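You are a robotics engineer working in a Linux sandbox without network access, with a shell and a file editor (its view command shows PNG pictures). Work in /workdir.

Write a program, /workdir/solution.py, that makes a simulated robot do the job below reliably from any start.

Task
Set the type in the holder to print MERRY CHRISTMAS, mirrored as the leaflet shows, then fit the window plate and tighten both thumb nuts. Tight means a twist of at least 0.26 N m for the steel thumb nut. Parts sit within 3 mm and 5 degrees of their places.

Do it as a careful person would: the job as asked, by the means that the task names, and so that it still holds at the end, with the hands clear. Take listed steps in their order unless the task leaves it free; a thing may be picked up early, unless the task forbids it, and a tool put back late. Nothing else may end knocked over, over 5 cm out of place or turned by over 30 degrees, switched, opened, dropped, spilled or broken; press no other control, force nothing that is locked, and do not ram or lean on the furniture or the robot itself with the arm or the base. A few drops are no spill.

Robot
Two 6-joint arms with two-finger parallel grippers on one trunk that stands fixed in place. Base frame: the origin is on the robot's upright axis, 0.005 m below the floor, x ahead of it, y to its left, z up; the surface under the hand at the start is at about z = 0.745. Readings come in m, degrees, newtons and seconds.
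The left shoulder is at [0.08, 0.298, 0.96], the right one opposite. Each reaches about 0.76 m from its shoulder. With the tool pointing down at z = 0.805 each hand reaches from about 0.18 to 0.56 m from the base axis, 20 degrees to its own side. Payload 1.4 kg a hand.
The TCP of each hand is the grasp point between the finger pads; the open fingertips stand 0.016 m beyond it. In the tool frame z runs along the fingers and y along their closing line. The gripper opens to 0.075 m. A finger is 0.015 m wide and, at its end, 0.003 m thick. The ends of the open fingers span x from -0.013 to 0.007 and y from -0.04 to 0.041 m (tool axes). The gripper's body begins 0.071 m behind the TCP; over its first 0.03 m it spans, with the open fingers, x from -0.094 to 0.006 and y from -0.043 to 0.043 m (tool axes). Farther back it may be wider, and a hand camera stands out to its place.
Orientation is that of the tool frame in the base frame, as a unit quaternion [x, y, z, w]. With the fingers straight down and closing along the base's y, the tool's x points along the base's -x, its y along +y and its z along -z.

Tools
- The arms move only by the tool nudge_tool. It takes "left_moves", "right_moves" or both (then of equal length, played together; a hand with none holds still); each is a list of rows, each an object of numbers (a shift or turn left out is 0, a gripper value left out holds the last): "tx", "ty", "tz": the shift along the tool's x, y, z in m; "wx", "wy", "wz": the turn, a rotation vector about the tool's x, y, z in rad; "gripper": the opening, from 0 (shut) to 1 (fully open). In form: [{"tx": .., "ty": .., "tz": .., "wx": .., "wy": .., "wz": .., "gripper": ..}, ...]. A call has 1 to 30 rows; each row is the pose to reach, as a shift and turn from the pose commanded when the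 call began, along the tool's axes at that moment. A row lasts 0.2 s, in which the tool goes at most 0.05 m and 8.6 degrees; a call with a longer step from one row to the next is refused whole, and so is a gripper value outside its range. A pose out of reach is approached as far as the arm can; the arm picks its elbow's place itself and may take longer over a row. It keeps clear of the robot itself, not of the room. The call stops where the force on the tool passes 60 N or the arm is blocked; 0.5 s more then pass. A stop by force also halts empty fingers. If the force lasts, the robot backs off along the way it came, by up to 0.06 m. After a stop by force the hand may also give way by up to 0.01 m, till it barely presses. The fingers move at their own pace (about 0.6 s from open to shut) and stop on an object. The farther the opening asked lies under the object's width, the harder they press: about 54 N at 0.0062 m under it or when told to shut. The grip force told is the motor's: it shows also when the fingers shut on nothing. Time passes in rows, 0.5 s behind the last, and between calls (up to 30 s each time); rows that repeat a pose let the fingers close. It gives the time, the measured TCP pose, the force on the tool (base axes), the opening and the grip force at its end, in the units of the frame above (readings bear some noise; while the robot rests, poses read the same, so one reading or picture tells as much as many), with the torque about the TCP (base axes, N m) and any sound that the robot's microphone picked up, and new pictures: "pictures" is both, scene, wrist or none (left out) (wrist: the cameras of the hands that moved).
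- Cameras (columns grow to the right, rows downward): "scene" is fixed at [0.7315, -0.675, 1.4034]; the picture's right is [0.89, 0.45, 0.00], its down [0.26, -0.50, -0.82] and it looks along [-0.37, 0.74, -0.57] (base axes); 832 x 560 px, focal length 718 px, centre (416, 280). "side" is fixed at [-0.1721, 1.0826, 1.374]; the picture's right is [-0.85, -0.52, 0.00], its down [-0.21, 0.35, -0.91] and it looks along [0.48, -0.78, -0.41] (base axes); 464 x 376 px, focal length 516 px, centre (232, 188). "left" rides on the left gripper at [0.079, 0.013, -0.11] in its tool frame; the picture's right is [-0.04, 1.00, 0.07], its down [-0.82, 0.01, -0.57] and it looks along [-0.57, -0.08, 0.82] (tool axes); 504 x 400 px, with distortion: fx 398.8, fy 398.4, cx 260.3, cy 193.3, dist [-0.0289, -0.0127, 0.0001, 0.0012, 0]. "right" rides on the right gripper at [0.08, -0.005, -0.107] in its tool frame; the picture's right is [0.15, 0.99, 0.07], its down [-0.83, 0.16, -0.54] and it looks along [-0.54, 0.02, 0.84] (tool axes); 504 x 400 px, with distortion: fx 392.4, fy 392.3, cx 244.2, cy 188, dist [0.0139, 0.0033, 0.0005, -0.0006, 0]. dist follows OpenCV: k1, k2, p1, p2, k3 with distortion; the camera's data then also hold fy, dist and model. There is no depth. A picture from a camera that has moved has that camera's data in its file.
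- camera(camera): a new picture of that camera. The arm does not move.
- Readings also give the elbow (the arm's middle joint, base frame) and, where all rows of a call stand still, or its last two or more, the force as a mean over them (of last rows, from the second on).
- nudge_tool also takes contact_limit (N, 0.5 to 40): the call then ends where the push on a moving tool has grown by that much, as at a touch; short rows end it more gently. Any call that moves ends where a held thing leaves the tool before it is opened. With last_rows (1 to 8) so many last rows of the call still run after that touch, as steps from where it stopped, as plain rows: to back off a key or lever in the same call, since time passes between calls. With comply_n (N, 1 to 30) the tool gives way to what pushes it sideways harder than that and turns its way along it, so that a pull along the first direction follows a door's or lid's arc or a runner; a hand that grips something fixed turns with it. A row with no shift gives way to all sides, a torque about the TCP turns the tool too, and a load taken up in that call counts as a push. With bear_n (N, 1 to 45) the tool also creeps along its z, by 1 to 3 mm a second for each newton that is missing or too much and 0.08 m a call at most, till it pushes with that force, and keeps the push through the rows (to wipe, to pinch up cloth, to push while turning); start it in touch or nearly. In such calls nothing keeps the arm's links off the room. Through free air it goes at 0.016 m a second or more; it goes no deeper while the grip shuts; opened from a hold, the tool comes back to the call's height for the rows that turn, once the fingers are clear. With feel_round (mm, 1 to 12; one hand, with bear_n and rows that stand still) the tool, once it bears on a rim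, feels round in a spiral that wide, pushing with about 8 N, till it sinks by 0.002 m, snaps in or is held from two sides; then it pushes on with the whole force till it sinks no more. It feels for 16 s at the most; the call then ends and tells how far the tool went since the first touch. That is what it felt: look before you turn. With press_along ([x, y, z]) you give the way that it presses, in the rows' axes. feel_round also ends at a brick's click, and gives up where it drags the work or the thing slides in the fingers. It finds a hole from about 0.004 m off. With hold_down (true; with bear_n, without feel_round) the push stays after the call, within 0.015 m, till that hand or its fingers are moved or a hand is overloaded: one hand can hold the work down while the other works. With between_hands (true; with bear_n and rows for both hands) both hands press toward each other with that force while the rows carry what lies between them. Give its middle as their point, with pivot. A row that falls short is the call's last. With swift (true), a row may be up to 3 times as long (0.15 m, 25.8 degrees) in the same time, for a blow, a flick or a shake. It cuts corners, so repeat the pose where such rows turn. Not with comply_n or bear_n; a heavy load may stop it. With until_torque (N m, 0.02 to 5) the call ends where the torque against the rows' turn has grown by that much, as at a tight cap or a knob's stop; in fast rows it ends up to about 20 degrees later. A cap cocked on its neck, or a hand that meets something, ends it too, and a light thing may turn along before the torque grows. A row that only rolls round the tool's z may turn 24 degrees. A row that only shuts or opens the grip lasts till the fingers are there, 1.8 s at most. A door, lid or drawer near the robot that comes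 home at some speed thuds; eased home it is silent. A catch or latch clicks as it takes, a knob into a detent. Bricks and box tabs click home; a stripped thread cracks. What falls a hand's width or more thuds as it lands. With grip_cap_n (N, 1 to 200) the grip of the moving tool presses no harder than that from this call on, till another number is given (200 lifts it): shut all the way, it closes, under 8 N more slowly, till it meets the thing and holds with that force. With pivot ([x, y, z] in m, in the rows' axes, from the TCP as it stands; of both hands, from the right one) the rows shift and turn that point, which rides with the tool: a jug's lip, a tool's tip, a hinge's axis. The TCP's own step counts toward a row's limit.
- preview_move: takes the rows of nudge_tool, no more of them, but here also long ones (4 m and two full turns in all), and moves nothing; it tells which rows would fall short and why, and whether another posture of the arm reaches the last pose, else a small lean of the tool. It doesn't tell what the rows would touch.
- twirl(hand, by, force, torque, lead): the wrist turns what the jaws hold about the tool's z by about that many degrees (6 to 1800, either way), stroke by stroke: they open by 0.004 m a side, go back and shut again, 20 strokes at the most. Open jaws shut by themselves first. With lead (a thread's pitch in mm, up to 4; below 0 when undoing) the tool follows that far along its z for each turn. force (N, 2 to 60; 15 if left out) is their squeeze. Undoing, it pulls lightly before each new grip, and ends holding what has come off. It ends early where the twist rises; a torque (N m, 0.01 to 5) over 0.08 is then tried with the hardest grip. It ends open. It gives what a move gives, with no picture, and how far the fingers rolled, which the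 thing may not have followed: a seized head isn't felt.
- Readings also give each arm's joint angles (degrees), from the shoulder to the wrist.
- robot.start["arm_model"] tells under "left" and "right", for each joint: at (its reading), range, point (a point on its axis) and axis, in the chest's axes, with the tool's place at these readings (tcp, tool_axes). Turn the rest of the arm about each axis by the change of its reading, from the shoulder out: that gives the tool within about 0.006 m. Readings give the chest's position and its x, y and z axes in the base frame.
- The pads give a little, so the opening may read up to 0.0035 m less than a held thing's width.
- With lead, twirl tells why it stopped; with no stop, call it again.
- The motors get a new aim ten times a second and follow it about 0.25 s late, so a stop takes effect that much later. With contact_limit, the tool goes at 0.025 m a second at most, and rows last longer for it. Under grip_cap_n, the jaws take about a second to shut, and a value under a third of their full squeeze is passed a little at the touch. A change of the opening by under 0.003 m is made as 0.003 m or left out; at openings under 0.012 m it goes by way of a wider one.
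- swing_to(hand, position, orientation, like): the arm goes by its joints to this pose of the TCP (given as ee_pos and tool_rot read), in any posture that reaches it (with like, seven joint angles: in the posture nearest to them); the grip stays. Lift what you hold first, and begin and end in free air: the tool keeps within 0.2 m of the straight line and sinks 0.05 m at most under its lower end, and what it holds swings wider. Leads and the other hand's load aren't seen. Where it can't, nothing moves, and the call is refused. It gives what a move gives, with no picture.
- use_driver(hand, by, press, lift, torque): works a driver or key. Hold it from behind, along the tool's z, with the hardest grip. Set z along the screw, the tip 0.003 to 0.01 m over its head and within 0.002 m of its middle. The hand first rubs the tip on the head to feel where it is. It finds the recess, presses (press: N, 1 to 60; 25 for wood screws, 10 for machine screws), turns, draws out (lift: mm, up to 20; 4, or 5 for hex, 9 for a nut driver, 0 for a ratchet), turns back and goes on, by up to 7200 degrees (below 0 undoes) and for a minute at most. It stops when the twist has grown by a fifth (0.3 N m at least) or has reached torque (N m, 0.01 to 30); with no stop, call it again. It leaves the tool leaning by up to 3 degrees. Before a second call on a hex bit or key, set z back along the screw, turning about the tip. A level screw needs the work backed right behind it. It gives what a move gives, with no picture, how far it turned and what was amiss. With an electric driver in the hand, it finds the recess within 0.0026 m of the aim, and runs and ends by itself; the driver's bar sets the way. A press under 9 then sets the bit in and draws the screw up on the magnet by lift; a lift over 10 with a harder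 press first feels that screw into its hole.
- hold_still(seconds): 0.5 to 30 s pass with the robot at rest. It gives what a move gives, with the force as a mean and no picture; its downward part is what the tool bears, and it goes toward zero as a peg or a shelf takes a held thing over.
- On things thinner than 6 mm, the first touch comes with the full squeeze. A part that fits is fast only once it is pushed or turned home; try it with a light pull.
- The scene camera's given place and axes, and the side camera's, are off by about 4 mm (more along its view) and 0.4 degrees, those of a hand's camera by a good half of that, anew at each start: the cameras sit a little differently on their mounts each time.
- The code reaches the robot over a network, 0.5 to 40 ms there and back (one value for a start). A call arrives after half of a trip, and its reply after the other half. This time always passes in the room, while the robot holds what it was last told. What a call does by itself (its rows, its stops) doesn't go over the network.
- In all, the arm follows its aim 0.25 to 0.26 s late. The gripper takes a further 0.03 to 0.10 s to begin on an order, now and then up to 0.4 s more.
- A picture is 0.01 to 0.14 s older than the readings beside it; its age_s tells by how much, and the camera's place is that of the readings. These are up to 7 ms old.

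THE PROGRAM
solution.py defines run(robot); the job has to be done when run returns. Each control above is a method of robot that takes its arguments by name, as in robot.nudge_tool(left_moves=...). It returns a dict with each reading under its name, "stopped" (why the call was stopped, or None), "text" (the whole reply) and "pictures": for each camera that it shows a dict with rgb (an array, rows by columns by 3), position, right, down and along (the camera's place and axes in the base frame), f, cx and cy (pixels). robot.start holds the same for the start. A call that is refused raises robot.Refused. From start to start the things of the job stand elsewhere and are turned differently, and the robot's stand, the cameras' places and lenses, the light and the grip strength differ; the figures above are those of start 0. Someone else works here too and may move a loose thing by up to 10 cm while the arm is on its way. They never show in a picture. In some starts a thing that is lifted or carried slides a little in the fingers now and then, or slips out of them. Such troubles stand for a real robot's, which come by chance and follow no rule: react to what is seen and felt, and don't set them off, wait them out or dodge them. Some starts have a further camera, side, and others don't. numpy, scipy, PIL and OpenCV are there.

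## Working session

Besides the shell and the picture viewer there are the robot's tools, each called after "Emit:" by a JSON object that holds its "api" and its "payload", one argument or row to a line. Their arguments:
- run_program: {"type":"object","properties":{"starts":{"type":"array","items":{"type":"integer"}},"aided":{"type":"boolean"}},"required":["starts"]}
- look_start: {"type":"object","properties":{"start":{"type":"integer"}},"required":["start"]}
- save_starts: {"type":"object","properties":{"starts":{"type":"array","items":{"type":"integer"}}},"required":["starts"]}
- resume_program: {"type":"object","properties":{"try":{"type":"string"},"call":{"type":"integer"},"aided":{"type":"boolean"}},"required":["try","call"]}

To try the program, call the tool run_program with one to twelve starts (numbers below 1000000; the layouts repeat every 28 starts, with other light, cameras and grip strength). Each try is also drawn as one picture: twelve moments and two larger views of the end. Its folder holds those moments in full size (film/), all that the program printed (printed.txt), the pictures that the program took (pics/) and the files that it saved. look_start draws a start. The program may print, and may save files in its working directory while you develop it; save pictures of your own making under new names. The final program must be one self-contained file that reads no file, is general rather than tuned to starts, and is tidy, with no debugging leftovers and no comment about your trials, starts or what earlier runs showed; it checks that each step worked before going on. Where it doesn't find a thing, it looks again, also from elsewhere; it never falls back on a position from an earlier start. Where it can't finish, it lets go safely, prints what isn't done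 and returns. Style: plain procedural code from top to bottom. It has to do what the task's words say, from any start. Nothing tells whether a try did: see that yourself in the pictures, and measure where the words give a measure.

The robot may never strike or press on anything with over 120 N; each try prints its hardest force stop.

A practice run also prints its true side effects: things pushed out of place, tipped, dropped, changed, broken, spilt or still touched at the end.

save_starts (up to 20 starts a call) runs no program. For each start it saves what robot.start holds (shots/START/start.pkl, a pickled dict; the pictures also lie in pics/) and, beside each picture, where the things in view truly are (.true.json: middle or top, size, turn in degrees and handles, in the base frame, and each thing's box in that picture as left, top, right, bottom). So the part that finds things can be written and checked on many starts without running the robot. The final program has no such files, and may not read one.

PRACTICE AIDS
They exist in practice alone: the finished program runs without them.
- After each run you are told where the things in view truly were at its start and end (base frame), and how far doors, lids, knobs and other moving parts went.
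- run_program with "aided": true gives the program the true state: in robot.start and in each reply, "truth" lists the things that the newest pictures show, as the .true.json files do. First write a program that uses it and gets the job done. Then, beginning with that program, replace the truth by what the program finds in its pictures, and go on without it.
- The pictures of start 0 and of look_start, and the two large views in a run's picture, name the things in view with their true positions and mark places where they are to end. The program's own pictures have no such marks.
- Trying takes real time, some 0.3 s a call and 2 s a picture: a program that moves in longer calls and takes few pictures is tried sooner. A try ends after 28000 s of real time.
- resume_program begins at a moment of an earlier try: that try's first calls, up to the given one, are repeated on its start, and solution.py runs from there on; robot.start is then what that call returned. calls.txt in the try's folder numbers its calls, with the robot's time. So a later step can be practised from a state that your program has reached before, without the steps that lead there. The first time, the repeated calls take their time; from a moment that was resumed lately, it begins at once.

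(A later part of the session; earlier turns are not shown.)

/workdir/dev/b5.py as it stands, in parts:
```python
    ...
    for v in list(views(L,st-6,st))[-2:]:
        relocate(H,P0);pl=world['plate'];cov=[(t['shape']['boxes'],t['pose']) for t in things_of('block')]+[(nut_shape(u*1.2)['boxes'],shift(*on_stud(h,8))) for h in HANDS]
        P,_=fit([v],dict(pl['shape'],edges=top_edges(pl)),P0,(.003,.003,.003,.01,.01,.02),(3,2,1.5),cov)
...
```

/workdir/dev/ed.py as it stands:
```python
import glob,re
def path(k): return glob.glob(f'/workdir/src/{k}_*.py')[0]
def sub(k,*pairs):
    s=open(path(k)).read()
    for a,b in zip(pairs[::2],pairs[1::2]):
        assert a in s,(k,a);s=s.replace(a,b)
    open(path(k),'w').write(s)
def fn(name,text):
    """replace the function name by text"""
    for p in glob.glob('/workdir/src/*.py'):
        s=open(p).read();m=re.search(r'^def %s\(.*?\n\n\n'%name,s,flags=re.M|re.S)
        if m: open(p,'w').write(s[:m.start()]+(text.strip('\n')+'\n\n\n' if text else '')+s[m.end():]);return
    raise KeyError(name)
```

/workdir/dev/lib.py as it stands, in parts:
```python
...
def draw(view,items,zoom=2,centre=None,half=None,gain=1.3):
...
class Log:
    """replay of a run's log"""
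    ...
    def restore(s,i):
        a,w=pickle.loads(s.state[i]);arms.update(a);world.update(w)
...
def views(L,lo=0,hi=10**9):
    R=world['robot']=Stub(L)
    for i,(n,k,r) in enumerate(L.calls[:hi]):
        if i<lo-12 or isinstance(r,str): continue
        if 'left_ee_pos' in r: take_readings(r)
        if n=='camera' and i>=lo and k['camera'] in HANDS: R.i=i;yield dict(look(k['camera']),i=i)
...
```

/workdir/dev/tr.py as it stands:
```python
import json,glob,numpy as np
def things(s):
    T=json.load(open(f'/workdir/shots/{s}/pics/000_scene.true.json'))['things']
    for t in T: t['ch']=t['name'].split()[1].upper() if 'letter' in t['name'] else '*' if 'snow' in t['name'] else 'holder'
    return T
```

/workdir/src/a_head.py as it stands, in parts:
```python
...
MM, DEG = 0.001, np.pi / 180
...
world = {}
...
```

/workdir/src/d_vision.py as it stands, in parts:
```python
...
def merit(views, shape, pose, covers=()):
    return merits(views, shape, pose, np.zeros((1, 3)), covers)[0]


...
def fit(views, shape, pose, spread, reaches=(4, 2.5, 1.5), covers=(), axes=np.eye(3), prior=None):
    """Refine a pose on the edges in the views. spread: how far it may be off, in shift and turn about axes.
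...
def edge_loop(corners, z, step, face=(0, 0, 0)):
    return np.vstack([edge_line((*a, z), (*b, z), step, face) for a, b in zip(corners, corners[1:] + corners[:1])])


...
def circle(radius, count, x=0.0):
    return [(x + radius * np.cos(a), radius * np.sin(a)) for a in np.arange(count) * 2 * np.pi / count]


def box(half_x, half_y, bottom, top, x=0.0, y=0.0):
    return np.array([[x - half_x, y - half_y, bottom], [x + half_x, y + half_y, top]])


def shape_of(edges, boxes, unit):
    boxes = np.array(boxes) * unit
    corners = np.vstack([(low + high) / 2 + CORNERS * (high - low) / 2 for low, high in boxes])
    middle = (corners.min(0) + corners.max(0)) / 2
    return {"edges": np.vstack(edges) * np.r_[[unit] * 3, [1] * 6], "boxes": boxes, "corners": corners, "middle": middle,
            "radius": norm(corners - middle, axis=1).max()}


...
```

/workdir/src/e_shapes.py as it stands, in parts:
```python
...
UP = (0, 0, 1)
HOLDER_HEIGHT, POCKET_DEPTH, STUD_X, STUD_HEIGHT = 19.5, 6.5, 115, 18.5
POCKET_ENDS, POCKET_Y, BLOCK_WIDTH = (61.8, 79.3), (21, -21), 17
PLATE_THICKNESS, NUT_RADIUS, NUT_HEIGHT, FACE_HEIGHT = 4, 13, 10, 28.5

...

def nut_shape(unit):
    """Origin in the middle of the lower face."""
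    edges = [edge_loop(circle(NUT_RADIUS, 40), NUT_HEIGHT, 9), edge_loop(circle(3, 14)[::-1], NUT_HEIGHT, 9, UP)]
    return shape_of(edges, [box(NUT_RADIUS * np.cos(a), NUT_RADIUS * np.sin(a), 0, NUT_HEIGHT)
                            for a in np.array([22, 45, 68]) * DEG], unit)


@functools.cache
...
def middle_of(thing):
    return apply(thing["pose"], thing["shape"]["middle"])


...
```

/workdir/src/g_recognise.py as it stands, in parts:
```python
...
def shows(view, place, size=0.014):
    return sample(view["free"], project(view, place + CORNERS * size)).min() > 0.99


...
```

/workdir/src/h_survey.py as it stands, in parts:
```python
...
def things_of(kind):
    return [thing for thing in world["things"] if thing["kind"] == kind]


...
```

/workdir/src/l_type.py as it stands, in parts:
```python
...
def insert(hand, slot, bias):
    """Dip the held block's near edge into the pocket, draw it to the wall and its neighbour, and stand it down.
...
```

```bash
cd /workdir && cat src/g_recognise.py src/h_survey.py
```

```text
# ---------------------------------------------------------------- recognising things

def shows(view, place, size=0.014):
    return sample(view["free"], project(view, place + CORNERS * size)).min() > 0.99


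def best_views(views, place, count):
    def quality(view):
        line = view["pose"][:3, 3] - place
        return line[2] / norm(line) ** 2.5 * (1 if shows(view, place) else 0.3)
    return sorted((view for view in views if shows(view, place, 0.004)), key=quality)[::-1][:count]


def evened(rows):
    rows = rows - rows.mean(-1, keepdims=True)
    return rows / (norm(rows, axis=-1, keepdims=True) + 1e-6)


DISC = np.hypot(*np.mgrid[-8:9, -8:9]) < 8.6


@functools.cache
def face_patterns():
    """Every type face at every turn of 6 degrees, one pixel to the unit, rows along x."""
    names, patterns = list(itertools.product(FACES, np.arange(0, 360, 6) * DEG)), []
    soft = {sign: cv2.GaussianBlur(np.float32(ink(sign)), (0, 0), 8) for sign in FACES}
    for sign, yaw in names:
        patterns.append(-sample(soft[sign], apply(spin(2, -yaw), level_grid((-8, -8), (9, 9), 0, 1.0)[DISC])[:, :2] * 10 + 100))
    return names, evened(np.array(patterns))


def read_face(view, frame, reach):
    """The type face that fits best near the origin of a frame, in its xy plane: likeness, sign and block pose."""
    unit, (names, patterns) = world["unit"], face_patterns()
    size = round(reach / unit) + 8
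    grid = level_grid((-size, -size), (size + 1, size + 1), 0, 1.0) * unit
    windows = sliding_window_view(sample(view["rgb"], project(view, apply(frame, grid)))[..., 0], DISC.shape)[..., DISC]
    contrast = np.minimum(windows.std(-1) / (0.13 * windows.mean(-1) + 1), 1)
    likeness = (evened(windows) * contrast[..., None]).reshape(-1, DISC.sum()) @ patterns.T
    where, which = np.unravel_index(likeness.argmax(), likeness.shape)
    (x, y, _), (sign, yaw) = grid[8:-8, 8:-8].reshape(-1, 3)[where], names[which]
    return likeness.max(), sign, frame @ shift(x, y, -FACE_HEIGHT * unit) @ spin(2, yaw)


def shows_face(view, block):
    """Whether the view shows the block's own type face, the right way round, where it should be."""
    likeness, sign, pose = read_face(view, block["pose"] @ shift(0, 0, FACE_HEIGHT * world["unit"]), 0.002)
    return likeness > 0.6 and sign == block["sign"] and (sign in "HIS*" or pose[:3, 0] @ block["pose"][:3, 0] > 0.9)


def search_outline(views, shape, poses, reach, step=MM):
    """Try each pose at all level shifts within reach. Gives (merit, best shifted pose) for each, the best first."""
    centre, reach, rim = apply(poses[0], shape["middle"]), round(reach / step), round((shape["radius"] + 0.024) / step)
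    grid = centre + level_grid([-reach - rim] * 2, [reach + rim + 1] * 2, 0, 1.0) * step
    angles = np.arange(12) * 15 * DEG
    totals, counts = np.zeros((len(poses), 2 * reach + 1, 2 * reach + 1)), np.full(len(poses), 15)
    for view in views:
        eye, pixels = view["pose"][:3, 3], project(view, grid)
        maps = edge_merit(view, pixels, np.c_[np.cos(angles), np.sin(angles)][:, None, None], False)
        windows = sliding_window_view(maps, totals.shape[1:], axis=(1, 2))
        for k, pose in enumerate(poses):
            points, _, normals = edge_pixels(view, in_sight(view, shape, pose), pose)
            level = eye + (points - eye) * ((centre[2] - eye[2]) / (points[:, 2:] - eye[2]))
            row, column = np.clip(np.round((level - centre)[:, :2] / step).astype(int) + rim, 0, 2 * rim).T
            direction = np.round(np.arctan2(normals[:, 1], normals[:, 0]) / angles[1]).astype(int) % 12
            totals[k] += cv2.dilate(windows[direction, row, column].sum(0), np.ones((3, 3)))
            counts[k] += len(points)
    shifts = square_shifts(reach * step, step)
    found = [(total.max() / count, shift(*shifts[cv2.blur(total, (3, 3)).argmax()]) @ pose)
             for total, count, pose in zip(totals, counts, poses)]
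    return sorted(found, key=lambda one: -one[0])


def refine(views, thing, tilt=0.003, covers=()):
    """Fit a thing that rests on the table in several views, which may disagree by a few millimetres."""
    shape, pose, shifts = thing["shape"], thing["pose"], square_shifts(0.003, 0.00075)
    for reaches in ((3, 2), (2, 1.5)):
        own = np.array([shifts[merits([view], shape, pose, shifts, covers).argmax()] for view in views])
        pose, shifts = shift(*own.mean(0)) @ pose, square_shifts(0.0006, 0.0003)
        views = [dict(view, pose=shift(*own.mean(0) - move) @ view["pose"]) for view, move in zip(views, own)]
        pose = fit(views, shape, pose, (0.005, 0.005, 0.0002 + tilt / 100, tilt, tilt, 0.1), reaches, covers)[0]
    return dict(thing, pose=pose, merit=merit(views, shape, pose, covers))


def slopes_at(place, angles):
    """The ways a thing may rest at a place, as turn and floor height: level or, at the mat's edge, leaning."""
    if abs(off_mat(place)) > 0.028:
        return [(np.eye(4), floor_at(place))]
    outward = (off_mat(place + MM * np.eye(3)) - off_mat(place)) / MM
    return [(np.eye(4), MAT_TOP), (np.eye(4), TABLE_TOP)] + \
        [(pose_of(np.zeros(3), turn(np.cross(UP, outward) * angle * DEG)), TABLE_TOP) for angle in angles]


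def standing_block(views, place, reach):
    """The standing or leaning block that is best borne out near a place (or None), and whether it is beyond doubt."""
    guesses = []
    for slope, floor in slopes_at(place, (24,)):
        top = floor + world["unit"] * (FACE_HEIGHT if slope[2, 2] == 1 else 31)
        readings = [read_face(view, shift(place[0], place[1], top) @ slope, reach) for view in views]
        for sign in {sign for likeness, sign, _ in readings if likeness > 0.74}:
            likeness, _, pose = max((reading for reading in readings if reading[1] == sign), key=lambda one: one[0])
            for yaw in np.arange(3 if sign == "*" else 1) * 60 * DEG:
                block = refine(views, thing_of("block", pose @ spin(2, yaw), sign), 0.003 if slope[2, 2] == 1 else 0.1)
                guesses.append((block["merit"] + likeness + 0.1 * (sign == "*"), block))
    score, block = max((guess for guess in guesses if not overlaps(guess[1])), key=lambda one: one[0], default=(0, None))
    dbg("   standing", score, block and (block["sign"], round(block["merit"], 2)))
    return block if score > 1.2 else None, score > 1.44


def best_resting(views, kind, lies, place, reach):
    """The thing of a kind that is best borne out near a place, lying in one of the given ways."""
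    shape, tilt = thing_of(kind, None)["shape"], 0.1 if abs(off_mat(place)) < 0.028 else 0.003
    poses = [resting(shape, slope @ lie, place, floor) for slope, floor in slopes_at(place, (20,)) for lie in lies]
    guesses = [refine(views, thing_of(kind, pose), tilt)
               for _, pose in search_outline(views, shape, poses, reach)[:3]]
    return max(guesses, key=lambda thing: thing["merit"])


def identify(views, place, reach):
    """The block or nut that close views show near a place, or None."""
    block, sure = standing_block(views, place, reach)
    if sure:
        return block
    nut = best_resting(views, "nut", [np.eye(4)], place, reach)
    dbg("   nut", nut["merit"])
    if nut["merit"] > 0.65 and not overlaps(nut):
        return nut
    yaws = spin(2, np.arange(0, 360, 12) * DEG)
    guesses = [best_resting(views, "block", lies, place, reach)
               for lies in (yaws[:15], yaws @ spin(1, 90 * DEG), yaws @ spin(0, 98 * DEG))]
    dbg("   lying", np.array([guess["merit"] for guess in guesses]))
    guesses.append(dict(nut, merit=nut["merit"] - 0.1))
    if block:
        guesses[0] = dict(block, merit=max(block["merit"], guesses[0]["merit"]) + 0.03)
    return max((one for one in guesses if one["merit"] > 0.4 and not overlaps(one)), key=lambda one: one["merit"], default=None)


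def overhead(views, grid, picture_of, share):
    """For each grid point, the value that this share of the views that show it stay under."""
    layers = []
    for view in views:
        lines, pixels = view["pose"][:3, 3] - grid, project(view, grid)
        good = (sample(view["free"], pixels) > 0.99) & (norm(lines, axis=-1) < 1.9 * lines[..., 2])
        layers.append(np.where(good, sample(picture_of(view), pixels), np.inf))
    layers = np.sort(layers, axis=0)
    rank = (share * (np.isfinite(layers).sum(0) - 1)).astype(int)
    return np.nan_to_num(np.take_along_axis(layers, rank[None], 0)[0], posinf=np.nan)


def largest_oblong(mask, grid):
    """Pose (x along the long side, toward the robot's right) and half size of the largest patch of a mask."""
    outlines = cv2.findContours(cv2.morphologyEx(np.uint8(mask), cv2.MORPH_OPEN, np.ones((3, 3))),
                                cv2.RETR_EXTERNAL, cv2.CHAIN_APPROX_NONE)[0]
    if not outlines:
        raise Unfinished("the mat was not found")
    column, row = max(outlines, key=cv2.contourArea)[:, 0].T
    (x, y), size, angle = cv2.minAreaRect(np.float32(grid[row, column, :2] / MM))
    yaw = wrap((angle + 90 * (size[0] > size[1])) * DEG, np.pi) - np.pi / 2
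    return shift(x * MM, y * MM, grid[0, 0, 2]) @ spin(2, yaw), np.sort(size)[::-1] * MM / 2


def mat_coloured(views, grid):
    tint = overhead(views, grid, lambda view: redness(view["rgb"]), 0.5)
    green, other = np.nanpercentile(tint, (10, 70))
    return tint < 0.6 * green + 0.4 * other


def find_mat(views):
    """The mat, and the stretch of its far edge behind which the leaflet stands."""
    grid = level_grid((0.2, -0.65), (0.9, 0.65), MAT_TOP, 0.003)
    world["mat"], world["mat size"] = largest_oblong(mat_coloured(views, grid), grid)
    along = np.arange(-0.4, 0.4, 0.005)
    strip = apply(world["mat"], level_grid((-0.4, 0.025), (0.4, 0.06), 0, 0.005) + [0, world["mat size"][1], 0])
    blue = np.nan_to_num(overhead(views, strip, lambda view: view["rgb"][..., 2] / (view["rgb"][..., 1] + 10), 0.5)).max(1)
    white = along[cv2.medianBlur(np.float32(blue), 5)[:, 0] > 0.87 * np.percentile(blue, 90)]
    world["leaflet"] = (white.min() - 0.01, white.max() + 0.01) if len(white) else (-0.4, 0.4)


def find_plate(views):
    """The dark plate, lying on its battens or anywhere else."""
    unit, grid = world["unit"], level_grid((0.15, -0.55), (0.85, 0.55), MAT_TOP + 0.01, 0.004)
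    light = overhead(views, grid, lambda view: view["rgb"].max(2) / np.median(view["rgb"][:150].max(2)), 0.5)
    dark = np.float32((light < 0.6) & ~mat_coloured(views, grid) & in_work_area(grid))
    patch, shape, spots = level_grid((-0.16, -0.16), (0.161, 0.161), 0, 0.004), plate_shape(unit), []
    for yaw in np.arange(0, 180, 4) * DEG:
        x, y, _ = np.abs(apply(spin(2, -yaw), patch)).transpose(2, 0, 1) / unit
        inside, ring = (x < 98) & (y < 40) | (x < 134) & (y < 17), (x < 160) & (y < 65)
        score = cv2.filter2D(dark, -1, inside / inside.sum() - ring / ring.sum()) * (grid[..., 0] > 0.25)
        spots.append((score.max(), shift(*grid.reshape(-1, 3)[score.argmax()]) @ spin(2, yaw)))
    guess = max(spots, key=lambda spot: spot[0])[1]
    views = sorted(views, key=lambda view: -len(in_sight(view, shape, guess)) / norm((view["pose"] - guess)[:3, 3]) ** 2)[:6]
    spread = (0.01, 0.01, 0.005, 0.03, 0.03, 0.1)
    poses = [fit(views, shape, guess @ spin(2, yaw), spread, (10, 6, 4, 3, 2))[0] for yaw in (0, np.pi)]
    plates = [dict(thing_of("plate", pose), merit=merit(views, shape, pose)) for pose in poses]
    return max(plates, key=lambda plate: plate["merit"])


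def in_work_area(points):
    along, across, _ = np.moveaxis(apply(inv(world["mat"]), points), -1, 0)
    half_length, half_depth = world["mat size"]
    at_leaflet = (along > world["leaflet"][0]) & (along < world["leaflet"][1])
    return (np.abs(along) < half_length + 0.17) & (across > -half_depth - 0.22) & (points[..., 0] > 0.16) \
        & (across < half_depth + np.where(at_leaflet, 0.008, 0.1))


def clutter(view):
    """Where a picture has edges of several directions close together; the mat's fine lines do not count."""
    red = np.log(cv2.GaussianBlur(cv2.morphologyEx(view["rgb"][..., 0], cv2.MORPH_OPEN, np.ones((4, 4))), (0, 0), 1) + 40)
    du, dv = cv2.Sobel(red, -1, 1, 0) / 8, cv2.Sobel(red, -1, 0, 1) / 8
    size = np.hypot(du, dv) + 1e-6
    weight = np.clip(size / 0.01 - 0.7, 0, 2) * view["free"] / size ** 2
    uu, uv, vv = (cv2.GaussianBlur(a * b * weight, (0, 0), 7) for a, b in ((du, du), (du, dv), (dv, dv)))
    return (uu + vv) / 2 - np.hypot((uu - vv) / 2, uv)


def box_distances(points, thing):
    """How far points are from a thing (below 0: inside it)."""
    local, nearest = apply(inv(thing["pose"]), points), np.inf
    for low, high in thing["shape"]["boxes"]:
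        beyond = np.maximum(low - local, local - high)
        nearest = np.minimum(nearest, norm(np.maximum(beyond, 0), axis=-1) + np.minimum(beyond.max(-1), 0))
    return nearest


def overlaps(thing):
    return any(box_distances(middle_of(thing), other) < 0.006 for other in world["things"])


def past_things(view):
    """The view without the parts in which known things are."""
    free = view["free"].copy()
    for thing in world["things"]:
        if apply(inv(view["pose"]), middle_of(thing))[2] > 0.05:
            blot(free, project(view, apply(thing["pose"], thing["shape"]["corners"])))
    return dict(view, free=free)


def unexplained_places(views, low, high):
    """Places between two corners where something small lies that is not among the known things, the likeliest first."""
    grid = level_grid(low, high, MAT_TOP + 0.012, 0.004)
    busy = np.nan_to_num(overhead([past_things(view) for view in views], grid, clutter, 0.3)) * in_work_area(grid)
    busy = cv2.GaussianBlur(busy, (0, 0), 1.5)
    peaks = (busy > 0.07) & (busy == cv2.dilate(busy, np.ones((9, 9))))
    dbg("  busy", np.sort(busy[peaks])[::-1])
    return grid[peaks][np.argsort(-busy[peaks])]


# ---------------------------------------------------------------- surveying the table

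def covering_poses(targets, distance, times):
    """Tool poses of each hand from which every target point is seen so many times."""
    options = []
    for hand in HANDS:
        arm = arms[hand]
        free = cv2.erode(past_fingers(hand, FULL_OPENING), np.ones((33, 33)))
        own = targets[targets[:, 1] * SIDE[hand] > -0.05]
        for aim in own[::1 + len(own) // 60]:
            for pose in viewpoints(hand, aim, [distance], np.arange(0, 31, 10) * DEG, np.arange(-90, 91, 45) * DEG)[0]:
                camera = pose @ arm["camera"]
                lines = camera[:3, 3] - targets
                shown = (sample(free, project(dict(arm["optics"], pose=camera), targets)) > 0.99) \
                    & (norm(lines, axis=1) < np.minimum(1.3 * distance, 1.6 * lines[:, 2]))
                if pose[0, 3] < world["back"] - 0.13:
                    options.append((hand, pose, camera[:3, 3], shown))
    chosen, need = {hand: [] for hand in HANDS}, np.full(len(targets), times)
    while options:
        hand, pose, eye, shown = max(options, key=lambda option: (need[option[3]] ** 2).sum())
        if (need[shown] ** 2).sum() < 1 + len(targets) / 100:
            break
        chosen[hand].append(pose)
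        need = np.maximum(need - shown, 0)
        options = [option for option in options if norm(option[2] - eye) > 0.05]
    return chosen


def tour(hand, poses):
    """Take a picture from each of the poses, the nearest first."""
    poses = list(poses)
    while poses:
        work_with(hand)
        poses.sort(key=lambda pose: -norm(offset(pose, tool(hand)) * np.repeat((3, 1), 3)))
        travel(hand, poses.pop(), FULL_OPENING)
        yield look(hand)


def close_views(points, count, hand=None):
    """Pictures of a place, or of several points, from near by: the first from above, the others from other sides."""
    points = np.atleast_2d(points)
    place = points.mean(0)
    hand = hand or ("left" if place[1] > 0 else "right")
    poses, _ = viewpoints(hand, place, (0.2, 0.24, 0.28), np.arange(-10, 41, 10) * DEG, np.arange(-150, 151, 15) * DEG)
    poses = poses[leaflet_room(hand_places(hand, poses, FULL_OPENING)).min(1) > 0.02]
    if not len(poses):
        return []
    cameras, free = poses @ arms[hand]["camera"], cv2.erode(past_fingers(hand, FULL_OPENING), np.ones((21, 21)))
    shown = np.array([sample(free, project(dict(arms[hand]["optics"], pose=camera), points)).mean() for camera in cameras])
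    lines = cameras[:, :3, 3] - place
    distance = norm(lines, axis=1)
    lines /= distance[:, None]
    quality = lines[:, 2] - 2 * distance + 2 * shown
    chosen = [quality.argmax()]
    while len(chosen) < count:
        chosen.append((quality + norm(lines[:, None] - lines[chosen], axis=2).min(1).clip(0, 0.6)).argmax())
    return list(tour(hand, poses[chosen]))


def things_of(kind):
    return [thing for thing in world["things"] if thing["kind"] == kind]


def seated_things():
    return [thing for thing in world["things"] if "seat" in thing]


def loose_things(kinds=("block", "nut")):
    return [thing for thing in world["things"] if thing["kind"] in kinds and "seat" not in thing]


def forget(thing):
    world["things"] = [other for other in world["things"] if other is not thing]


def all_found():
    return len(things_of("block")) >= len("".join(ROWS)) and len(things_of("nut")) >= 2


def search(views, low, high):
    """Add the things between two corners to the known ones, looking closer where the views leave doubt."""
    for _ in range(2):
        for place in unexplained_places(views, low, high):
            block, sure = standing_block(best_views(views, place, 3), place, 0.016)
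            world["things"] += [block] if sure else []
    for place in unexplained_places(views, low, high)[:14]:
        if not all_found() and all(box_distances(place, thing) > 0.008 for thing in world["things"]):
            near = close_views(place, 3)
            thing = near and identify(near, place, 0.028)
            dbg("  inspected", place / MM, thing and (thing["kind"], thing["sign"], thing["merit"]))
            world["things"] += [thing] if thing else []


def views_of_area(low, high):
    targets = level_grid(low, high, MAT_TOP + 0.01, 0.04).reshape(-1, 3)
    poses = covering_poses(targets, 0.31, 2)
    return [view for hand in HANDS[::-1] for view in tour(hand, poses[hand])]


def find_again(thing):
    """Look for a block, a nut or the plate that is not as expected: first where it should be, then round about."""
    place = middle_of(thing) * [1, 1, 0] + [0, 0, MAT_TOP + 0.012]
    reach = 0.12 + thing["shape"]["radius"]
    low, high = np.maximum(place[:2] - reach, (0.18, -0.6)), np.minimum(place[:2] + reach, (0.85, 0.6))
    if thing["kind"] == "plate":
        thing.update(find_plate(views_of_area(low, high)))
        return
    forget(thing)
    views = close_views(place, 3)
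    found = views and identify(views, place, 0.028)
    dbg("  again", place / MM, found and (found["kind"], found["sign"], found["merit"], middle_of(found)))
    if found:
        world["things"].append(found)
    else:
        search(views + views_of_area(low, high), low, high)


def find_all_again():
    """Forget where the loose blocks and nuts are, and look over the whole table for them."""
    dbg("FIND ALL AGAIN")
    for thing in loose_things():
        forget(thing)
    search(views_of_area((0.18, -0.56), (world["back"] + 0.03, 0.561)), (0.16, -0.6), (0.85, 0.6))


def survey():
    """Look over the whole table and note where everything lies."""
    world["back"] = world["holder"]["pose"][0, 3] + 0.19
    world["holder"] = thing_of("holder", world["holder"]["pose"])
    views = views_of_area((0.18, -0.52), (world["back"] + 0.03, 0.521))
    find_mat(views)
    world["plate"] = find_plate(views)
    world["things"] = [world["holder"], world["plate"], thing_of("battens", world["plate"]["pose"])]
    search(views, (0.16, -0.56), (0.85, 0.56))
```

```bash
cd /workdir && cat src/d_vision.py src/f_calibrate.py
```

```text
# ---------------------------------------------------------------- pictures

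def optics_of(picture):
    lens = [[picture["f"], 0, picture["cx"] - 0.5], [0, picture.get("fy", picture["f"]), picture["cy"] - 0.5], [0, 0, 1]]
    return {"lens": np.array(lens), "dist": np.array(picture.get("dist", np.zeros(5)), float),
            "free": np.pad(np.ones(np.subtract(picture["rgb"].shape[:2], 6), np.float32), 3)}


def view_of(picture, pose):
    """A picture with its lens, its place and its brightness slopes."""
    rgb = picture["rgb"].astype(np.float32)
    soft = cv2.GaussianBlur(rgb, (0, 0), 0.8)
    level = np.sqrt((cv2.blur(rgb.mean(2), (21, 21)) + 10) / 100)[..., None]
    return dict(optics_of(picture), pose=pose, rgb=cv2.GaussianBlur(rgb, (0, 0), 0.5),
                du=cv2.Sobel(soft, -1, 1, 0) / (8 * level), dv=cv2.Sobel(soft, -1, 0, 1) / (8 * level))


def blot(mask, pixels):
    outline = cv2.convexHull(pixels.round().astype(np.int32))
    cv2.fillConvexPoly(mask, outline, 0)
    cv2.polylines(mask, [outline], True, 0, 9)


def past_fingers(hand, width):
    """The part of a hand's picture that the hand itself leaves free."""
    view = dict(arms[hand]["optics"], pose=arms[hand]["camera"])
    free = view["free"].copy()
    for points in fingers(width) + [CORNERS * [0.05, 0.06, 0.01] - [0.043, 0, 0.079]]:
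        blot(free, project(view, points))
    return free


def look(hand):
    arm = arms[hand]
    view = view_of(world["robot"].camera(camera=hand)["pictures"][hand], tool(hand) @ arm["camera"])
    return dict(view, free=past_fingers(hand, arm["width"]), hand=hand, links=arm["links"])


def project(view, points):
    """Pixels of points; those behind or far beside the camera land outside the picture."""
    local = (points - view["pose"][:3, 3]) @ view["pose"][:3, :3]
    depth = np.maximum(local[..., 2], 1e-4)
    x, y = np.clip(local[..., 0] / depth, -1.1, 1.1), np.clip(local[..., 1] / depth, -1.1, 1.1)
    k1, k2, p1, p2, _ = view["dist"]
    r2 = x * x + y * y
    bulge = 1 + r2 * (k1 + k2 * r2)
    x, y = x * bulge + 2 * p1 * x * y + p2 * (r2 + 2 * x * x), y * bulge + p1 * (r2 + 2 * y * y) + 2 * p2 * x * y
    lens = view["lens"]
    return np.stack([x * lens[0, 0] + lens[0, 2], y * lens[1, 1] + lens[1, 2]], -1)


def sight_lines(view, pixels):
    flat = cv2.undistortPoints(np.asarray(pixels, float).reshape(-1, 1, 2), view["lens"], view["dist"])[:, 0]
    return np.c_[flat, np.ones(len(flat))] @ view["pose"][:3, :3].T


def sample(image, pixels):
    """The image's values at pixels, 0 outside it."""
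    flat = pixels.reshape(-1, 2).astype(np.float32)
    padded = np.zeros((len(flat) // 1024 + 1, 1024, 2), np.float32)
    padded.reshape(-1, 2)[:len(flat)] = flat
    values = cv2.remap(image, padded, None, cv2.INTER_LINEAR).reshape((-1,) + image.shape[2:])
    return values[:len(flat)].reshape(pixels.shape[:-1] + image.shape[2:])


def redness(rgb):
    """Above 0 for wood, well below 0 for the mat."""
    return (rgb[..., 0] - rgb[..., 1]) / (rgb[..., 0] + rgb[..., 1] + 10)


def level_grid(low, high, z, step):
    """Points of a level plane: x grows with the row, y with the column."""
    x, y = np.meshgrid(np.arange(low[0], high[0], step), np.arange(low[1], high[1], step), indexing="ij")
    return np.stack([x, y, np.full_like(x, z)], -1)


def behind(eye, points, boxes, slack=0.2 * MM):
    """Which points are hidden from the eye by boxes (pairs of corners), all in one frame."""
    pace = (1 / (points - eye + 1e-12)).T
    a, b = (boxes[:, 0] + slack - eye)[..., None] * pace, (boxes[:, 1] - slack - eye)[..., None] * pace
    enter, leave = np.minimum(a, b).max(1), np.maximum(a, b).min(1)
    return ((enter < leave) & (enter < 1) & (leave > 0)).any(0)


def in_sight(view, shape, pose, covers=()):
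    """The edge points of a shape at pose that the view shows. covers: (boxes, pose) of things in the way."""
    eye = view["pose"][:3, 3]
    own_eye, edges = apply(inv(pose), eye), shape["edges"]
    towards = own_eye - edges[:, :3]
    facing = (towards * edges[:, 6:9]).sum(1) >= 0.17 * norm(towards, axis=1) * norm(edges[:, 6:9], axis=1)
    edges = edges[facing & (sample(view["free"], project(view, apply(pose, edges[:, :3]))) > 0.99)]
    edges = edges[~behind(own_eye, edges[:, :3], shape["boxes"])]
    for boxes, place in covers:
        back = inv(place)
        edges = edges[~behind(apply(back, eye), apply(back @ pose, edges[:, :3]), boxes, -0.7 * MM)]
    return edges


def edge_pixels(view, edges, pose):
    """Points, pixels and pixel normals (to the darker side, if one is known) of edge points."""
    points = apply(pose, edges[:, :3])
    pixels = project(view, points)
    along = project(view, points + 1e-4 * edges[:, 3:6] @ pose[:3, :3].T) - pixels
    return points, pixels, along[:, ::-1] * [-1, 1] / (norm(along, axis=1)[:, None] + 1e-12)


def edge_strength(view, pixels, normals, signed):
    """How strong an edge runs through each pixel across its normal."""
    du, dv = sample(view["du"], pixels), sample(view["dv"], pixels)
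    nu, nv = normals[..., :1].astype(np.float32), normals[..., 1:].astype(np.float32)
    across, along = du * nu + dv * nv, du * nv - dv * nu
    size = np.sqrt(np.einsum("...k,...k", across, across) / 2.5)
    return np.where(signed, -across[..., 0], size), np.sqrt(np.einsum("...k,...k", along, along) / 2.5)


def edge_merit(view, pixels, normals, signed):
    across, along = edge_strength(view, pixels, normals, signed)
    clear = np.maximum(across - 1.5 * along - 0.4, 0)
    return clear / (clear + 1.5)


def merits(views, shape, pose, shifts, covers=()):
    """How well (0 to 1) the shape's edges are borne out at the pose moved by each of the shifts."""
    total, count = np.zeros(len(shifts)), 0.1 * len(shape["edges"])
    for view in views:
        edges = in_sight(view, shape, pose, covers)
        if len(edges):
            points, _, normals = edge_pixels(view, edges, pose)
            pixels = project(view, points + shifts[:, None])
            total += edge_merit(view, pixels, normals, edges[:, 6:9].any(1)).sum(1)
            count += len(edges)
    return total / count


def merit(views, shape, pose, covers=()):
    return merits(views, shape, pose, np.zeros((1, 3)), covers)[0]


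def edge_matches(view, edges, pose, reach):
    """Points and normals of edge points, the picture's edge nearest to each, and the weight of that match."""
    points, pixels, normals = edge_pixels(view, edges, pose)
    steps = np.arange(-reach - 0.5, reach + 0.6, 0.5)
    line = pixels[:, None] + steps[:, None] * normals[:, None]
    across, along = edge_strength(view, line, normals[:, None], edges[:, 6:9].any(1)[:, None])
    left, middle, right = across[:, :-2], across[:, 1:-1], across[:, 2:]
    clear = np.maximum(middle - along[:, 1:-1] - 0.4, 0) * ((middle >= left) & (middle > right))
    best = (np.sqrt(clear) * np.exp(-(steps[1:-1] / reach) ** 2)).argmax(1)
    left, middle, right, clear = (a[np.arange(len(best)), best] for a in (left, middle, right, clear))
    found = steps[best + 1] + 0.25 * np.clip((right - left) / np.maximum(2 * middle - left - right, 1e-6), -1, 1)
    return points, normals, pixels + found[:, None] * normals, clear / (clear + 2.5)


def fit(views, shape, pose, spread, reaches=(4, 2.5, 1.5), covers=(), axes=np.eye(3), prior=None):
    """Refine a pose on the edges in the views. spread: how far it may be off, in shift and turn about axes.

    Gives the pose and the information matrix that the pictures alone lend it."""
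    prior = pose if prior is None else prior
    frame = np.kron(np.eye(2), axes)
    firmness = frame @ np.diag(1 / np.square(spread)) @ frame.T
    information = np.zeros((6, 6))
    for reach in reaches:
        seen = [(view, in_sight(view, shape, pose, covers)) for view in views]
        matches = [(view, edges[:, :3]) + edge_matches(view, edges, pose, reach)[1:] for view, edges in seen if len(edges)]
        for _ in range(3):
            information, pull = np.zeros((6, 6)), firmness @ offset(prior, pose)
            for view, own, normals, found, weight in matches:
                points = apply(pose, own)
                pixels = project(view, points + 1e-5 * np.eye(4, 3)[:, None])
                slope = ((pixels[:3] - pixels[3]) * normals).sum(2).T / 1e-5
                slope = np.c_[slope, np.cross(points - pose[:3, 3], slope)]
                miss = ((found - pixels[3]) * normals).sum(1)
                trust = weight / (1 + (miss / (0.4 * reach)) ** 2) / 0.7 ** 2
                information += (slope * trust[:, None]).T @ slope
                pull += slope.T @ (trust * miss)
            pose = displaced(pose, np.linalg.solve(information + firmness, pull))
    return pose, information


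def edge_line(start, end, step, face=(0, 0, 0)):
    """Edge points: place, direction and, where the face to its left is the brighter one, that face's normal."""
    start, end = np.array(start, float), np.array(end, float)
    length = norm(end - start) + 1e-9
    count = max(1, round(length / step))
    places = start + (np.arange(count)[:, None] + 0.5) / count * (end - start)
    return np.c_[places, np.tile(np.r_[(end - start) / length, face], (count, 1))]


def edge_loop(corners, z, step, face=(0, 0, 0)):
    return np.vstack([edge_line((*a, z), (*b, z), step, face) for a, b in zip(corners, corners[1:] + corners[:1])])


def rectangle(half_x, half_y, y=0.0):
    return [(-half_x, y - half_y), (half_x, y - half_y), (half_x, y + half_y), (-half_x, y + half_y)]


def circle(radius, count, x=0.0):
    return [(x + radius * np.cos(a), radius * np.sin(a)) for a in np.arange(count) * 2 * np.pi / count]


def box(half_x, half_y, bottom, top, x=0.0, y=0.0):
    return np.array([[x - half_x, y - half_y, bottom], [x + half_x, y + half_y, top]])


def shape_of(edges, boxes, unit):
    boxes = np.array(boxes) * unit
    corners = np.vstack([(low + high) / 2 + CORNERS * (high - low) / 2 for low, high in boxes])
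    middle = (corners.min(0) + corners.max(0)) / 2
    return {"edges": np.vstack(edges) * np.r_[[unit] * 3, [1] * 6], "boxes": boxes, "corners": corners, "middle": middle,
            "radius": norm(corners - middle, axis=1).max()}


def square_shifts(reach, step):
    line = np.arange(-round(reach / step), round(reach / step) + 1) * step
    return np.array([(x, y, 0) for x in line for y in line])


# ---------------------------------------------------------------- calibrating the arms on the holder

def viewpoints(hand, point, distances, leans, yaws):
    """Tool poses within reach that show the point in the free upper part of the picture, with their joint angles."""
    arm = arms[hand]
    line = sight_lines(dict(arm["optics"], pose=arm["camera"]), (252, 90))[0]
    azimuth = np.arctan2(*(point - SHOULDER[hand])[1::-1])
    distance, lean, yaw = np.array(list(itertools.product(distances, leans, yaws))).T
    seen = arm["camera"][:3, 3] + distance[:, None] * line / norm(line)
    poses = shift(*point) @ spin(2, azimuth) @ spin(1, -lean) @ spin(2, yaw - azimuth) @ spin(1, np.pi) @ shift(*-seen.T)
    q, room = readings_for(hand, poses)
    good = (room > 4 * DEG) & (q[:, 2] > -58 * DEG) & (lowest(hand, poses) > MAT_TOP + 0.055) & (body_room(hand, q) > 0.025)
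    return poses[good], q[good]


def holder_by_colour(view):
    """Roughly where a wooden oblong lies on the green mat, and how well (0 to 1) it stands out."""
    grid = level_grid((0.22, -0.42), (0.8, 0.42), MAT_TOP + 0.015, 0.004)
    pixels = project(view, grid)
    free, tint = sample(view["free"], pixels), redness(sample(view["rgb"], pixels))
    greenest = np.percentile(tint, 5)
    wood, mat = free * (tint > greenest + 0.22), free * (tint < greenest + 0.12)
    patch, best = level_grid((-0.18, -0.18), (0.181, 0.181), 0, 0.004), (0, None)
    for yaw, unit in itertools.product(np.arange(-135, -44, 3) * DEG, np.array([0.92, 1, 1.08, 1.16]) * MM):
        beyond = (np.abs(apply(spin(2, -yaw), patch))[..., :2] / unit - [131, 46]).max(2)
        inside, ring = np.float32(beyond < 0), np.float32((beyond > 0) & (beyond < 16))
        score = cv2.filter2D(wood, -1, inside / inside.sum()) * cv2.filter2D(mat, -1, ring / ring.sum())
        if score.max() >= best[0]:
            x, y, _ = grid.reshape(-1, 3)[score.argmax()]
            best = (score.max(), shift(x, y, MAT_TOP + HOLDER_HEIGHT * world["unit"]) @ spin(2, yaw))
    return best


def fit_holder(view, shape, guess, covers=()):
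    """Fit the holder in one view near a guess. Gives the merit, the pose and its information matrix."""
    shifts, trials = square_shifts(0.014, 0.002), []
    sparse, spread = dict(shape, edges=shape["edges"][::3]), np.repeat((0.02, 0.08), 3)
    for yaw in (0, -3 * DEG, 3 * DEG):
        start = guess @ spin(2, yaw)
        for pose in (start, shift(*shifts[merits([view], sparse, start, shifts, covers).argmax()]) @ start):
            pose = fit([view], sparse, pose, spread, (14, 9, 6, 4), covers)[0]
            slides = np.arange(-0.07, 0.07, 0.001)[:, None] * pose[:3, 0]
            pose = shift(*slides[merits([view], shape, pose, slides, covers).argmax()]) @ pose
            pose, information = fit([view], shape, pose, spread, (4, 2.5, 1.5), covers)
            trials.append((merit([view], shape, pose, covers), pose, information + np.diag(spread ** -2)))
        score, pose, information = max(trials, key=lambda trial: trial[0])
        if score > 0.6:
            break
    dbg("sight", score, offset(pose, guess) / np.repeat((MM, DEG), 3))
    return score, pose, information


def sight_holder(view, guess):
    """The holder's pose as seen from a camera, for the calibration, or None."""
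    score, pose, information = fit_holder(view, holder_shape(world["unit"]), guess)
    if score < 0.53:
        return None
    scatter = 3 * inv(information) + np.diag(np.repeat((0.5 * MM, 0.08 * DEG), 3) ** 2)
    seen = inv(view["pose"]) @ pose
    seen[:3, 3] /= world["unit"]
    return {"hand": view["hand"], "links": view["links"], "seen": seen, "weight": inv(np.linalg.cholesky(scatter))}


def adjust_arms():
    """Find the arms' and cameras' errors and the holder's place and size that explain all sightings of it."""
    hands = [hand for hand in HANDS if any(sighting["hand"] == hand for sighting in world["sightings"])]
    data = {hand: [np.array([sighting[key] for sighting in world["sightings"] if sighting["hand"] == hand])
                   for key in ("links", "seen", "weight")] for hand in hands}
    start = world["holder"]["pose"]

    def misfit(x):
        world["unit"] = unit = (1.03 + 0.05 * x[3]) * MM
        holder = shift(*start[:2, 3] + 0.1 * x[:2], MAT_TOP + HOLDER_HEIGHT * unit) @ spin(2, heading(start) + x[2])
        world["holder"]["pose"], misses = holder, [x]
        for hand, own in zip(hands, x[4:].reshape(-1, 24)):
            arm, (links, seen, weight) = arms[hand], data[hand]
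            arm["errors"] = own[:18] * ERROR_SPREAD
            arm["camera"] = displaced(arm["mount"], own[18:] * MOUNT_SPREAD)
            camera = true_pose(hand, links, arm["errors"]) @ arm["camera"]
            places = (camera @ (seen[:, :, 3:] * [[unit], [unit], [unit], [1]]))[:, :3, 0] - holder[:3, 3]
            turns = turn_vector((camera @ seen)[:, :3, :3] @ holder[:3, :3].T)
            miss = (weight @ np.c_[places, turns][..., None])[..., 0]
            misses.append((miss / (1 + (miss ** 2).sum(1, keepdims=True) / 25) ** 0.25).ravel())
        return np.concatenate(misses)

    misses = misfit(least_squares(misfit, np.zeros(4 + 24 * len(hands)), method="lm", ftol=1e-3).x)
    return norm(misses[4 + 24 * len(hands):].reshape(-1, 6), axis=1)


def find_holder(hand):
    """Look about for the holder with an arm that is not calibrated yet."""
    known = [world["holder"]["pose"][:2, 3]] if "holder" in world else []
    for x, y in known + [(0.53, 0), (0.53, -0.15), (0.53, 0.15), (0.43, 0), (0.63, 0)]:
        aim = np.array([x, y, MAT_TOP])
        for distance in (0.4, 0.34):
            poses, _ = viewpoints(hand, aim, [distance], np.arange(10, 51, 10) * DEG, [0])
            if not len(poses):
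                break
            travel(hand, poses[0], FULL_OPENING)
            view = look(hand)
            score, guess = holder_by_colour(view)
            dbg("colour", score, guess[:2, 3], heading(guess) / DEG)
            sighting = score > 0.5 and sight_holder(view, guess)
            if sighting:
                world.setdefault("holder", {"kind": "holder", "pose": guess})
                return sighting
            if score < 0.1:
                break
            aim = guess[:3, 3]
    raise Unfinished("the type holder was not found")


def calibrate(hand):
    """Look at the holder from postures that differ as much as possible."""
    work_with(hand)
    world["sightings"].append(find_holder(hand))
    adjust_arms()
    holder = world["holder"]
    poses, joints = viewpoints(hand, holder["pose"][:3, 3], (0.23, 0.3, 0.38), np.arange(-10, 41, 10) * DEG,
                               heading(holder["pose"]) + np.arange(-10, 191, 20) * DEG)
    safe = (lowest(hand, poses) > TRAVEL_HEIGHT) & (poses[:, 0, 3] < holder["pose"][0, 3] + 0.03)
    poses, joints = poses[safe], joints[safe] * [3, 1, 1, 1.5, 2, 1]
    chosen = [joints[:, 5].argmin()]
    for _ in range(8):
        chosen.append(norm(joints[:, None] - joints[chosen], axis=2).min(1).argmax())
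    for view in tour(hand, poses[chosen]):
        sighting = sight_holder(view, holder["pose"])
        if sighting:
            world["sightings"].append(sighting)
            misses = adjust_arms()
    dbg("calibrated", hand, misses, world["unit"] / MM, "\n", arms[hand]["errors"][:3] / MM, arms[hand]["errors"][3:12] / DEG, offset(arms[hand]["camera"], arms[hand]["mount"]) / np.repeat((MM, DEG), 3))
```

```bash
cd /workdir && python - <<'E'
import sys;sys.path.insert(0,'dev')
from ed import *
sub('e','STUD_HEIGHT = 19.5, 6.5, 115, 18.5','STUD_HEIGHT = 19.5, 6.5, 115, 18.5',
 'PLATE_THICKNESS, NUT_RADIUS, NUT_HEIGHT, FACE_HEIGHT = 4, 13, 10, 28.5','PLATE_THICKNESS, NUT_RADIUS, NUT_HEIGHT, FACE_HEIGHT = 4, 12.9, 13, 28.5')
fn('nut_shape','''
def nut_shape(unit):
    """Origin in the middle of the lower face of its collar."""
    edges = [edge_loop(circle(NUT_RADIUS, 40), NUT_HEIGHT, 9), edge_loop(circle(3, 14)[::-1], NUT_HEIGHT, 9, UP)]
    return shape_of(edges, [box(NUT_RADIUS * np.cos(a), NUT_RADIUS * np.sin(a), 0, NUT_HEIGHT)
                            for a in np.array([22, 45, 68]) * DEG], unit)
''')
E
cd dev && cat > t2.py <<'E'
from lib import *
import lib
lib.dbg=lambda *a:0
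T=[]
for s in (1,4,6,8,9,11,16,23):
    L=Log(f'021_start{s}');k=min(L.state);L.restore(k)
    V=list(views(L,0,k));u=world['unit']
    for n in things_of('nut'):
        p=middle_of(n);vs=[v for v in V if shows(v,p,0.015)]
        vs.sort(key=lambda v:norm(v['pose'][:3,3]-p)); vs=vs[:6]
        out=[]
        for H in (9,10,11,12,13,14,15):
          row=[]
          for R in (12.3,12.7,13,13.4):
            lib.NUT_HEIGHT,lib.NUT_RADIUS=H,R;sh=nut_shape(u)
            pose=fit(vs,sh,n['pose'],(.005,.005,1e-5,1e-4,1e-4,1e-4))[0];row.append((merit(vs,sh,pose),H,R))
          out.append(max(row))
        print(s,len(vs),np.round(p,3),'best',np.array(max(out)),np.array([o[0] for o in out]))
        vs.sort(key=lambda v:(v['pose'][2,3]-p[2])/norm(v['pose'][:3,3]-p)**0.3)
        T.append(draw(vs[0],[],4,p,30))
T+=[T[0]*0]*(-len(T)%5)
cv2.imwrite('/tmp/a.png',np.vstack([np.hstack(T[i:i+5]) for i in range(0,len(T),5)]))
E
python t2.py
```

```text
Traceback (most recent call last):
  File "/workdir/dev/t2.py", line 21, in <module>
    T+=[T[0]*0]*(-len(T)%5)
        ~^^^
IndexError: list index out of range
```

View /tmp/a.png

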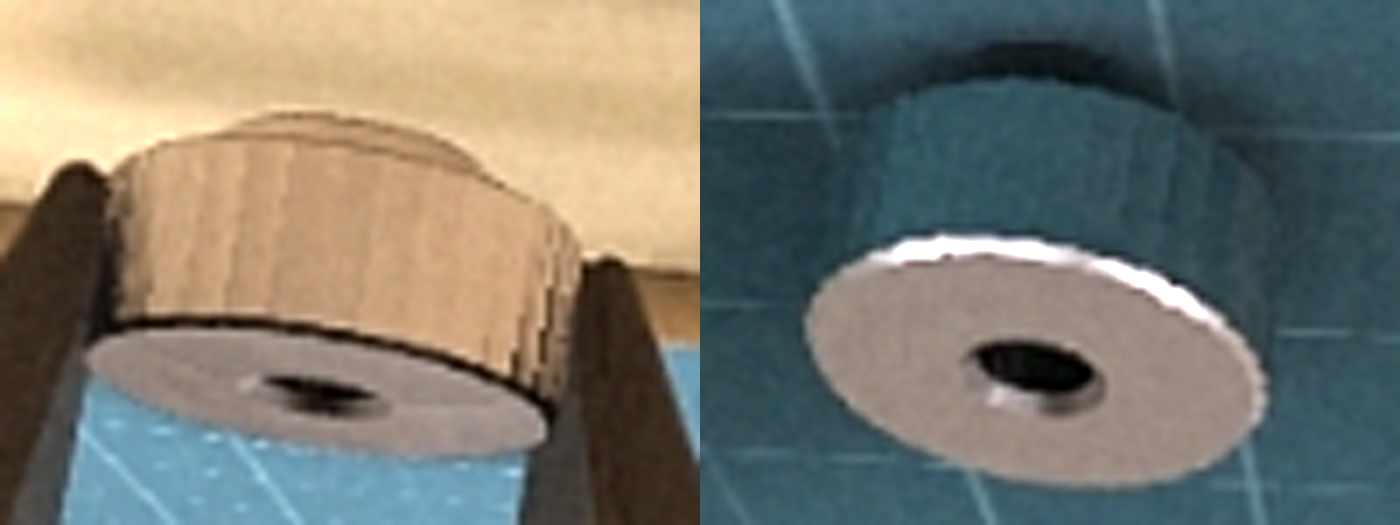

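```bash
cd /workdir/dev && sed -i "s/k=min(L.state);/k=min(i for i in L.state if pickle.loads(L.state[i])[1]['things']);/" t2.py && python t2.py
```

```text
1 6 [ 0.69 -0.29  0.75] best [ 0.59 12.   12.7 ] [0.55 0.57 0.58 0.59 0.55 0.47 0.38]
1 6 [0.64 0.15 0.75] best [ 0.66 13.   12.3 ] [0.51 0.56 0.62 0.64 0.66 0.64 0.57]
4 6 [0.66 0.12 0.75] best [ 0.38  9.   13.4 ] [0.38 0.37 0.33 0.32 0.21 0.17 0.15]
4 6 [ 0.51 -0.27  0.75] best [ 0.73 10.   12.7 ] [0.67 0.73 0.69 0.61 0.54 0.49 0.43]
6 6 [ 0.59 -0.3   0.75] best [ 0.43  9.   12.7 ] [0.43 0.39 0.38 0.4  0.4  0.34 0.26]
8 6 [ 0.69 -0.27  0.75] best [ 0.56 10.   12.7 ] [0.52 0.56 0.56 0.53 0.46 0.42 0.36]
8 6 [0.69 0.14 0.75] best [ 0.42  9.   13.4 ] [0.42 0.38 0.38 0.38 0.38 0.38 0.36]
9 6 [0.69 0.14 0.75] best [ 0.53 11.   13.  ] [0.49 0.52 0.53 0.53 0.52 0.47 0.45]
9 6 [ 0.6  -0.27  0.75] best [ 0.66 14.   13.  ] [0.37 0.46 0.55 0.61 0.65 0.66 0.61]
11 6 [ 0.71 -0.21  0.75] best [ 0.51  9.   12.7 ] [0.51 0.5  0.48 0.47 0.42 0.35 0.32]
11 6 [0.58 0.16 0.75] best [ 0.47 10.   13.  ] [0.46 0.47 0.46 0.46 0.46 0.45 0.44]
16 6 [ 0.46 -0.21  0.75] best [ 0.68 13.   12.7 ] [0.46 0.52 0.58 0.63 0.68 0.67 0.62]
16 6 [0.65 0.17 0.75] best [ 0.5 10.  13. ] [0.49 0.5  0.48 0.47 0.42 0.36 0.26]
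23 6 [0.68 0.3  0.75] best [ 0.39 12.   13.  ] [0.35 0.34 0.36 0.39 0.38 0.36 0.27]
23 6 [ 0.65 -0.16  0.75] best [ 0.55  9.   13.  ] [0.55 0.55 0.52 0.5  0.49 0.46 0.4 ]
```

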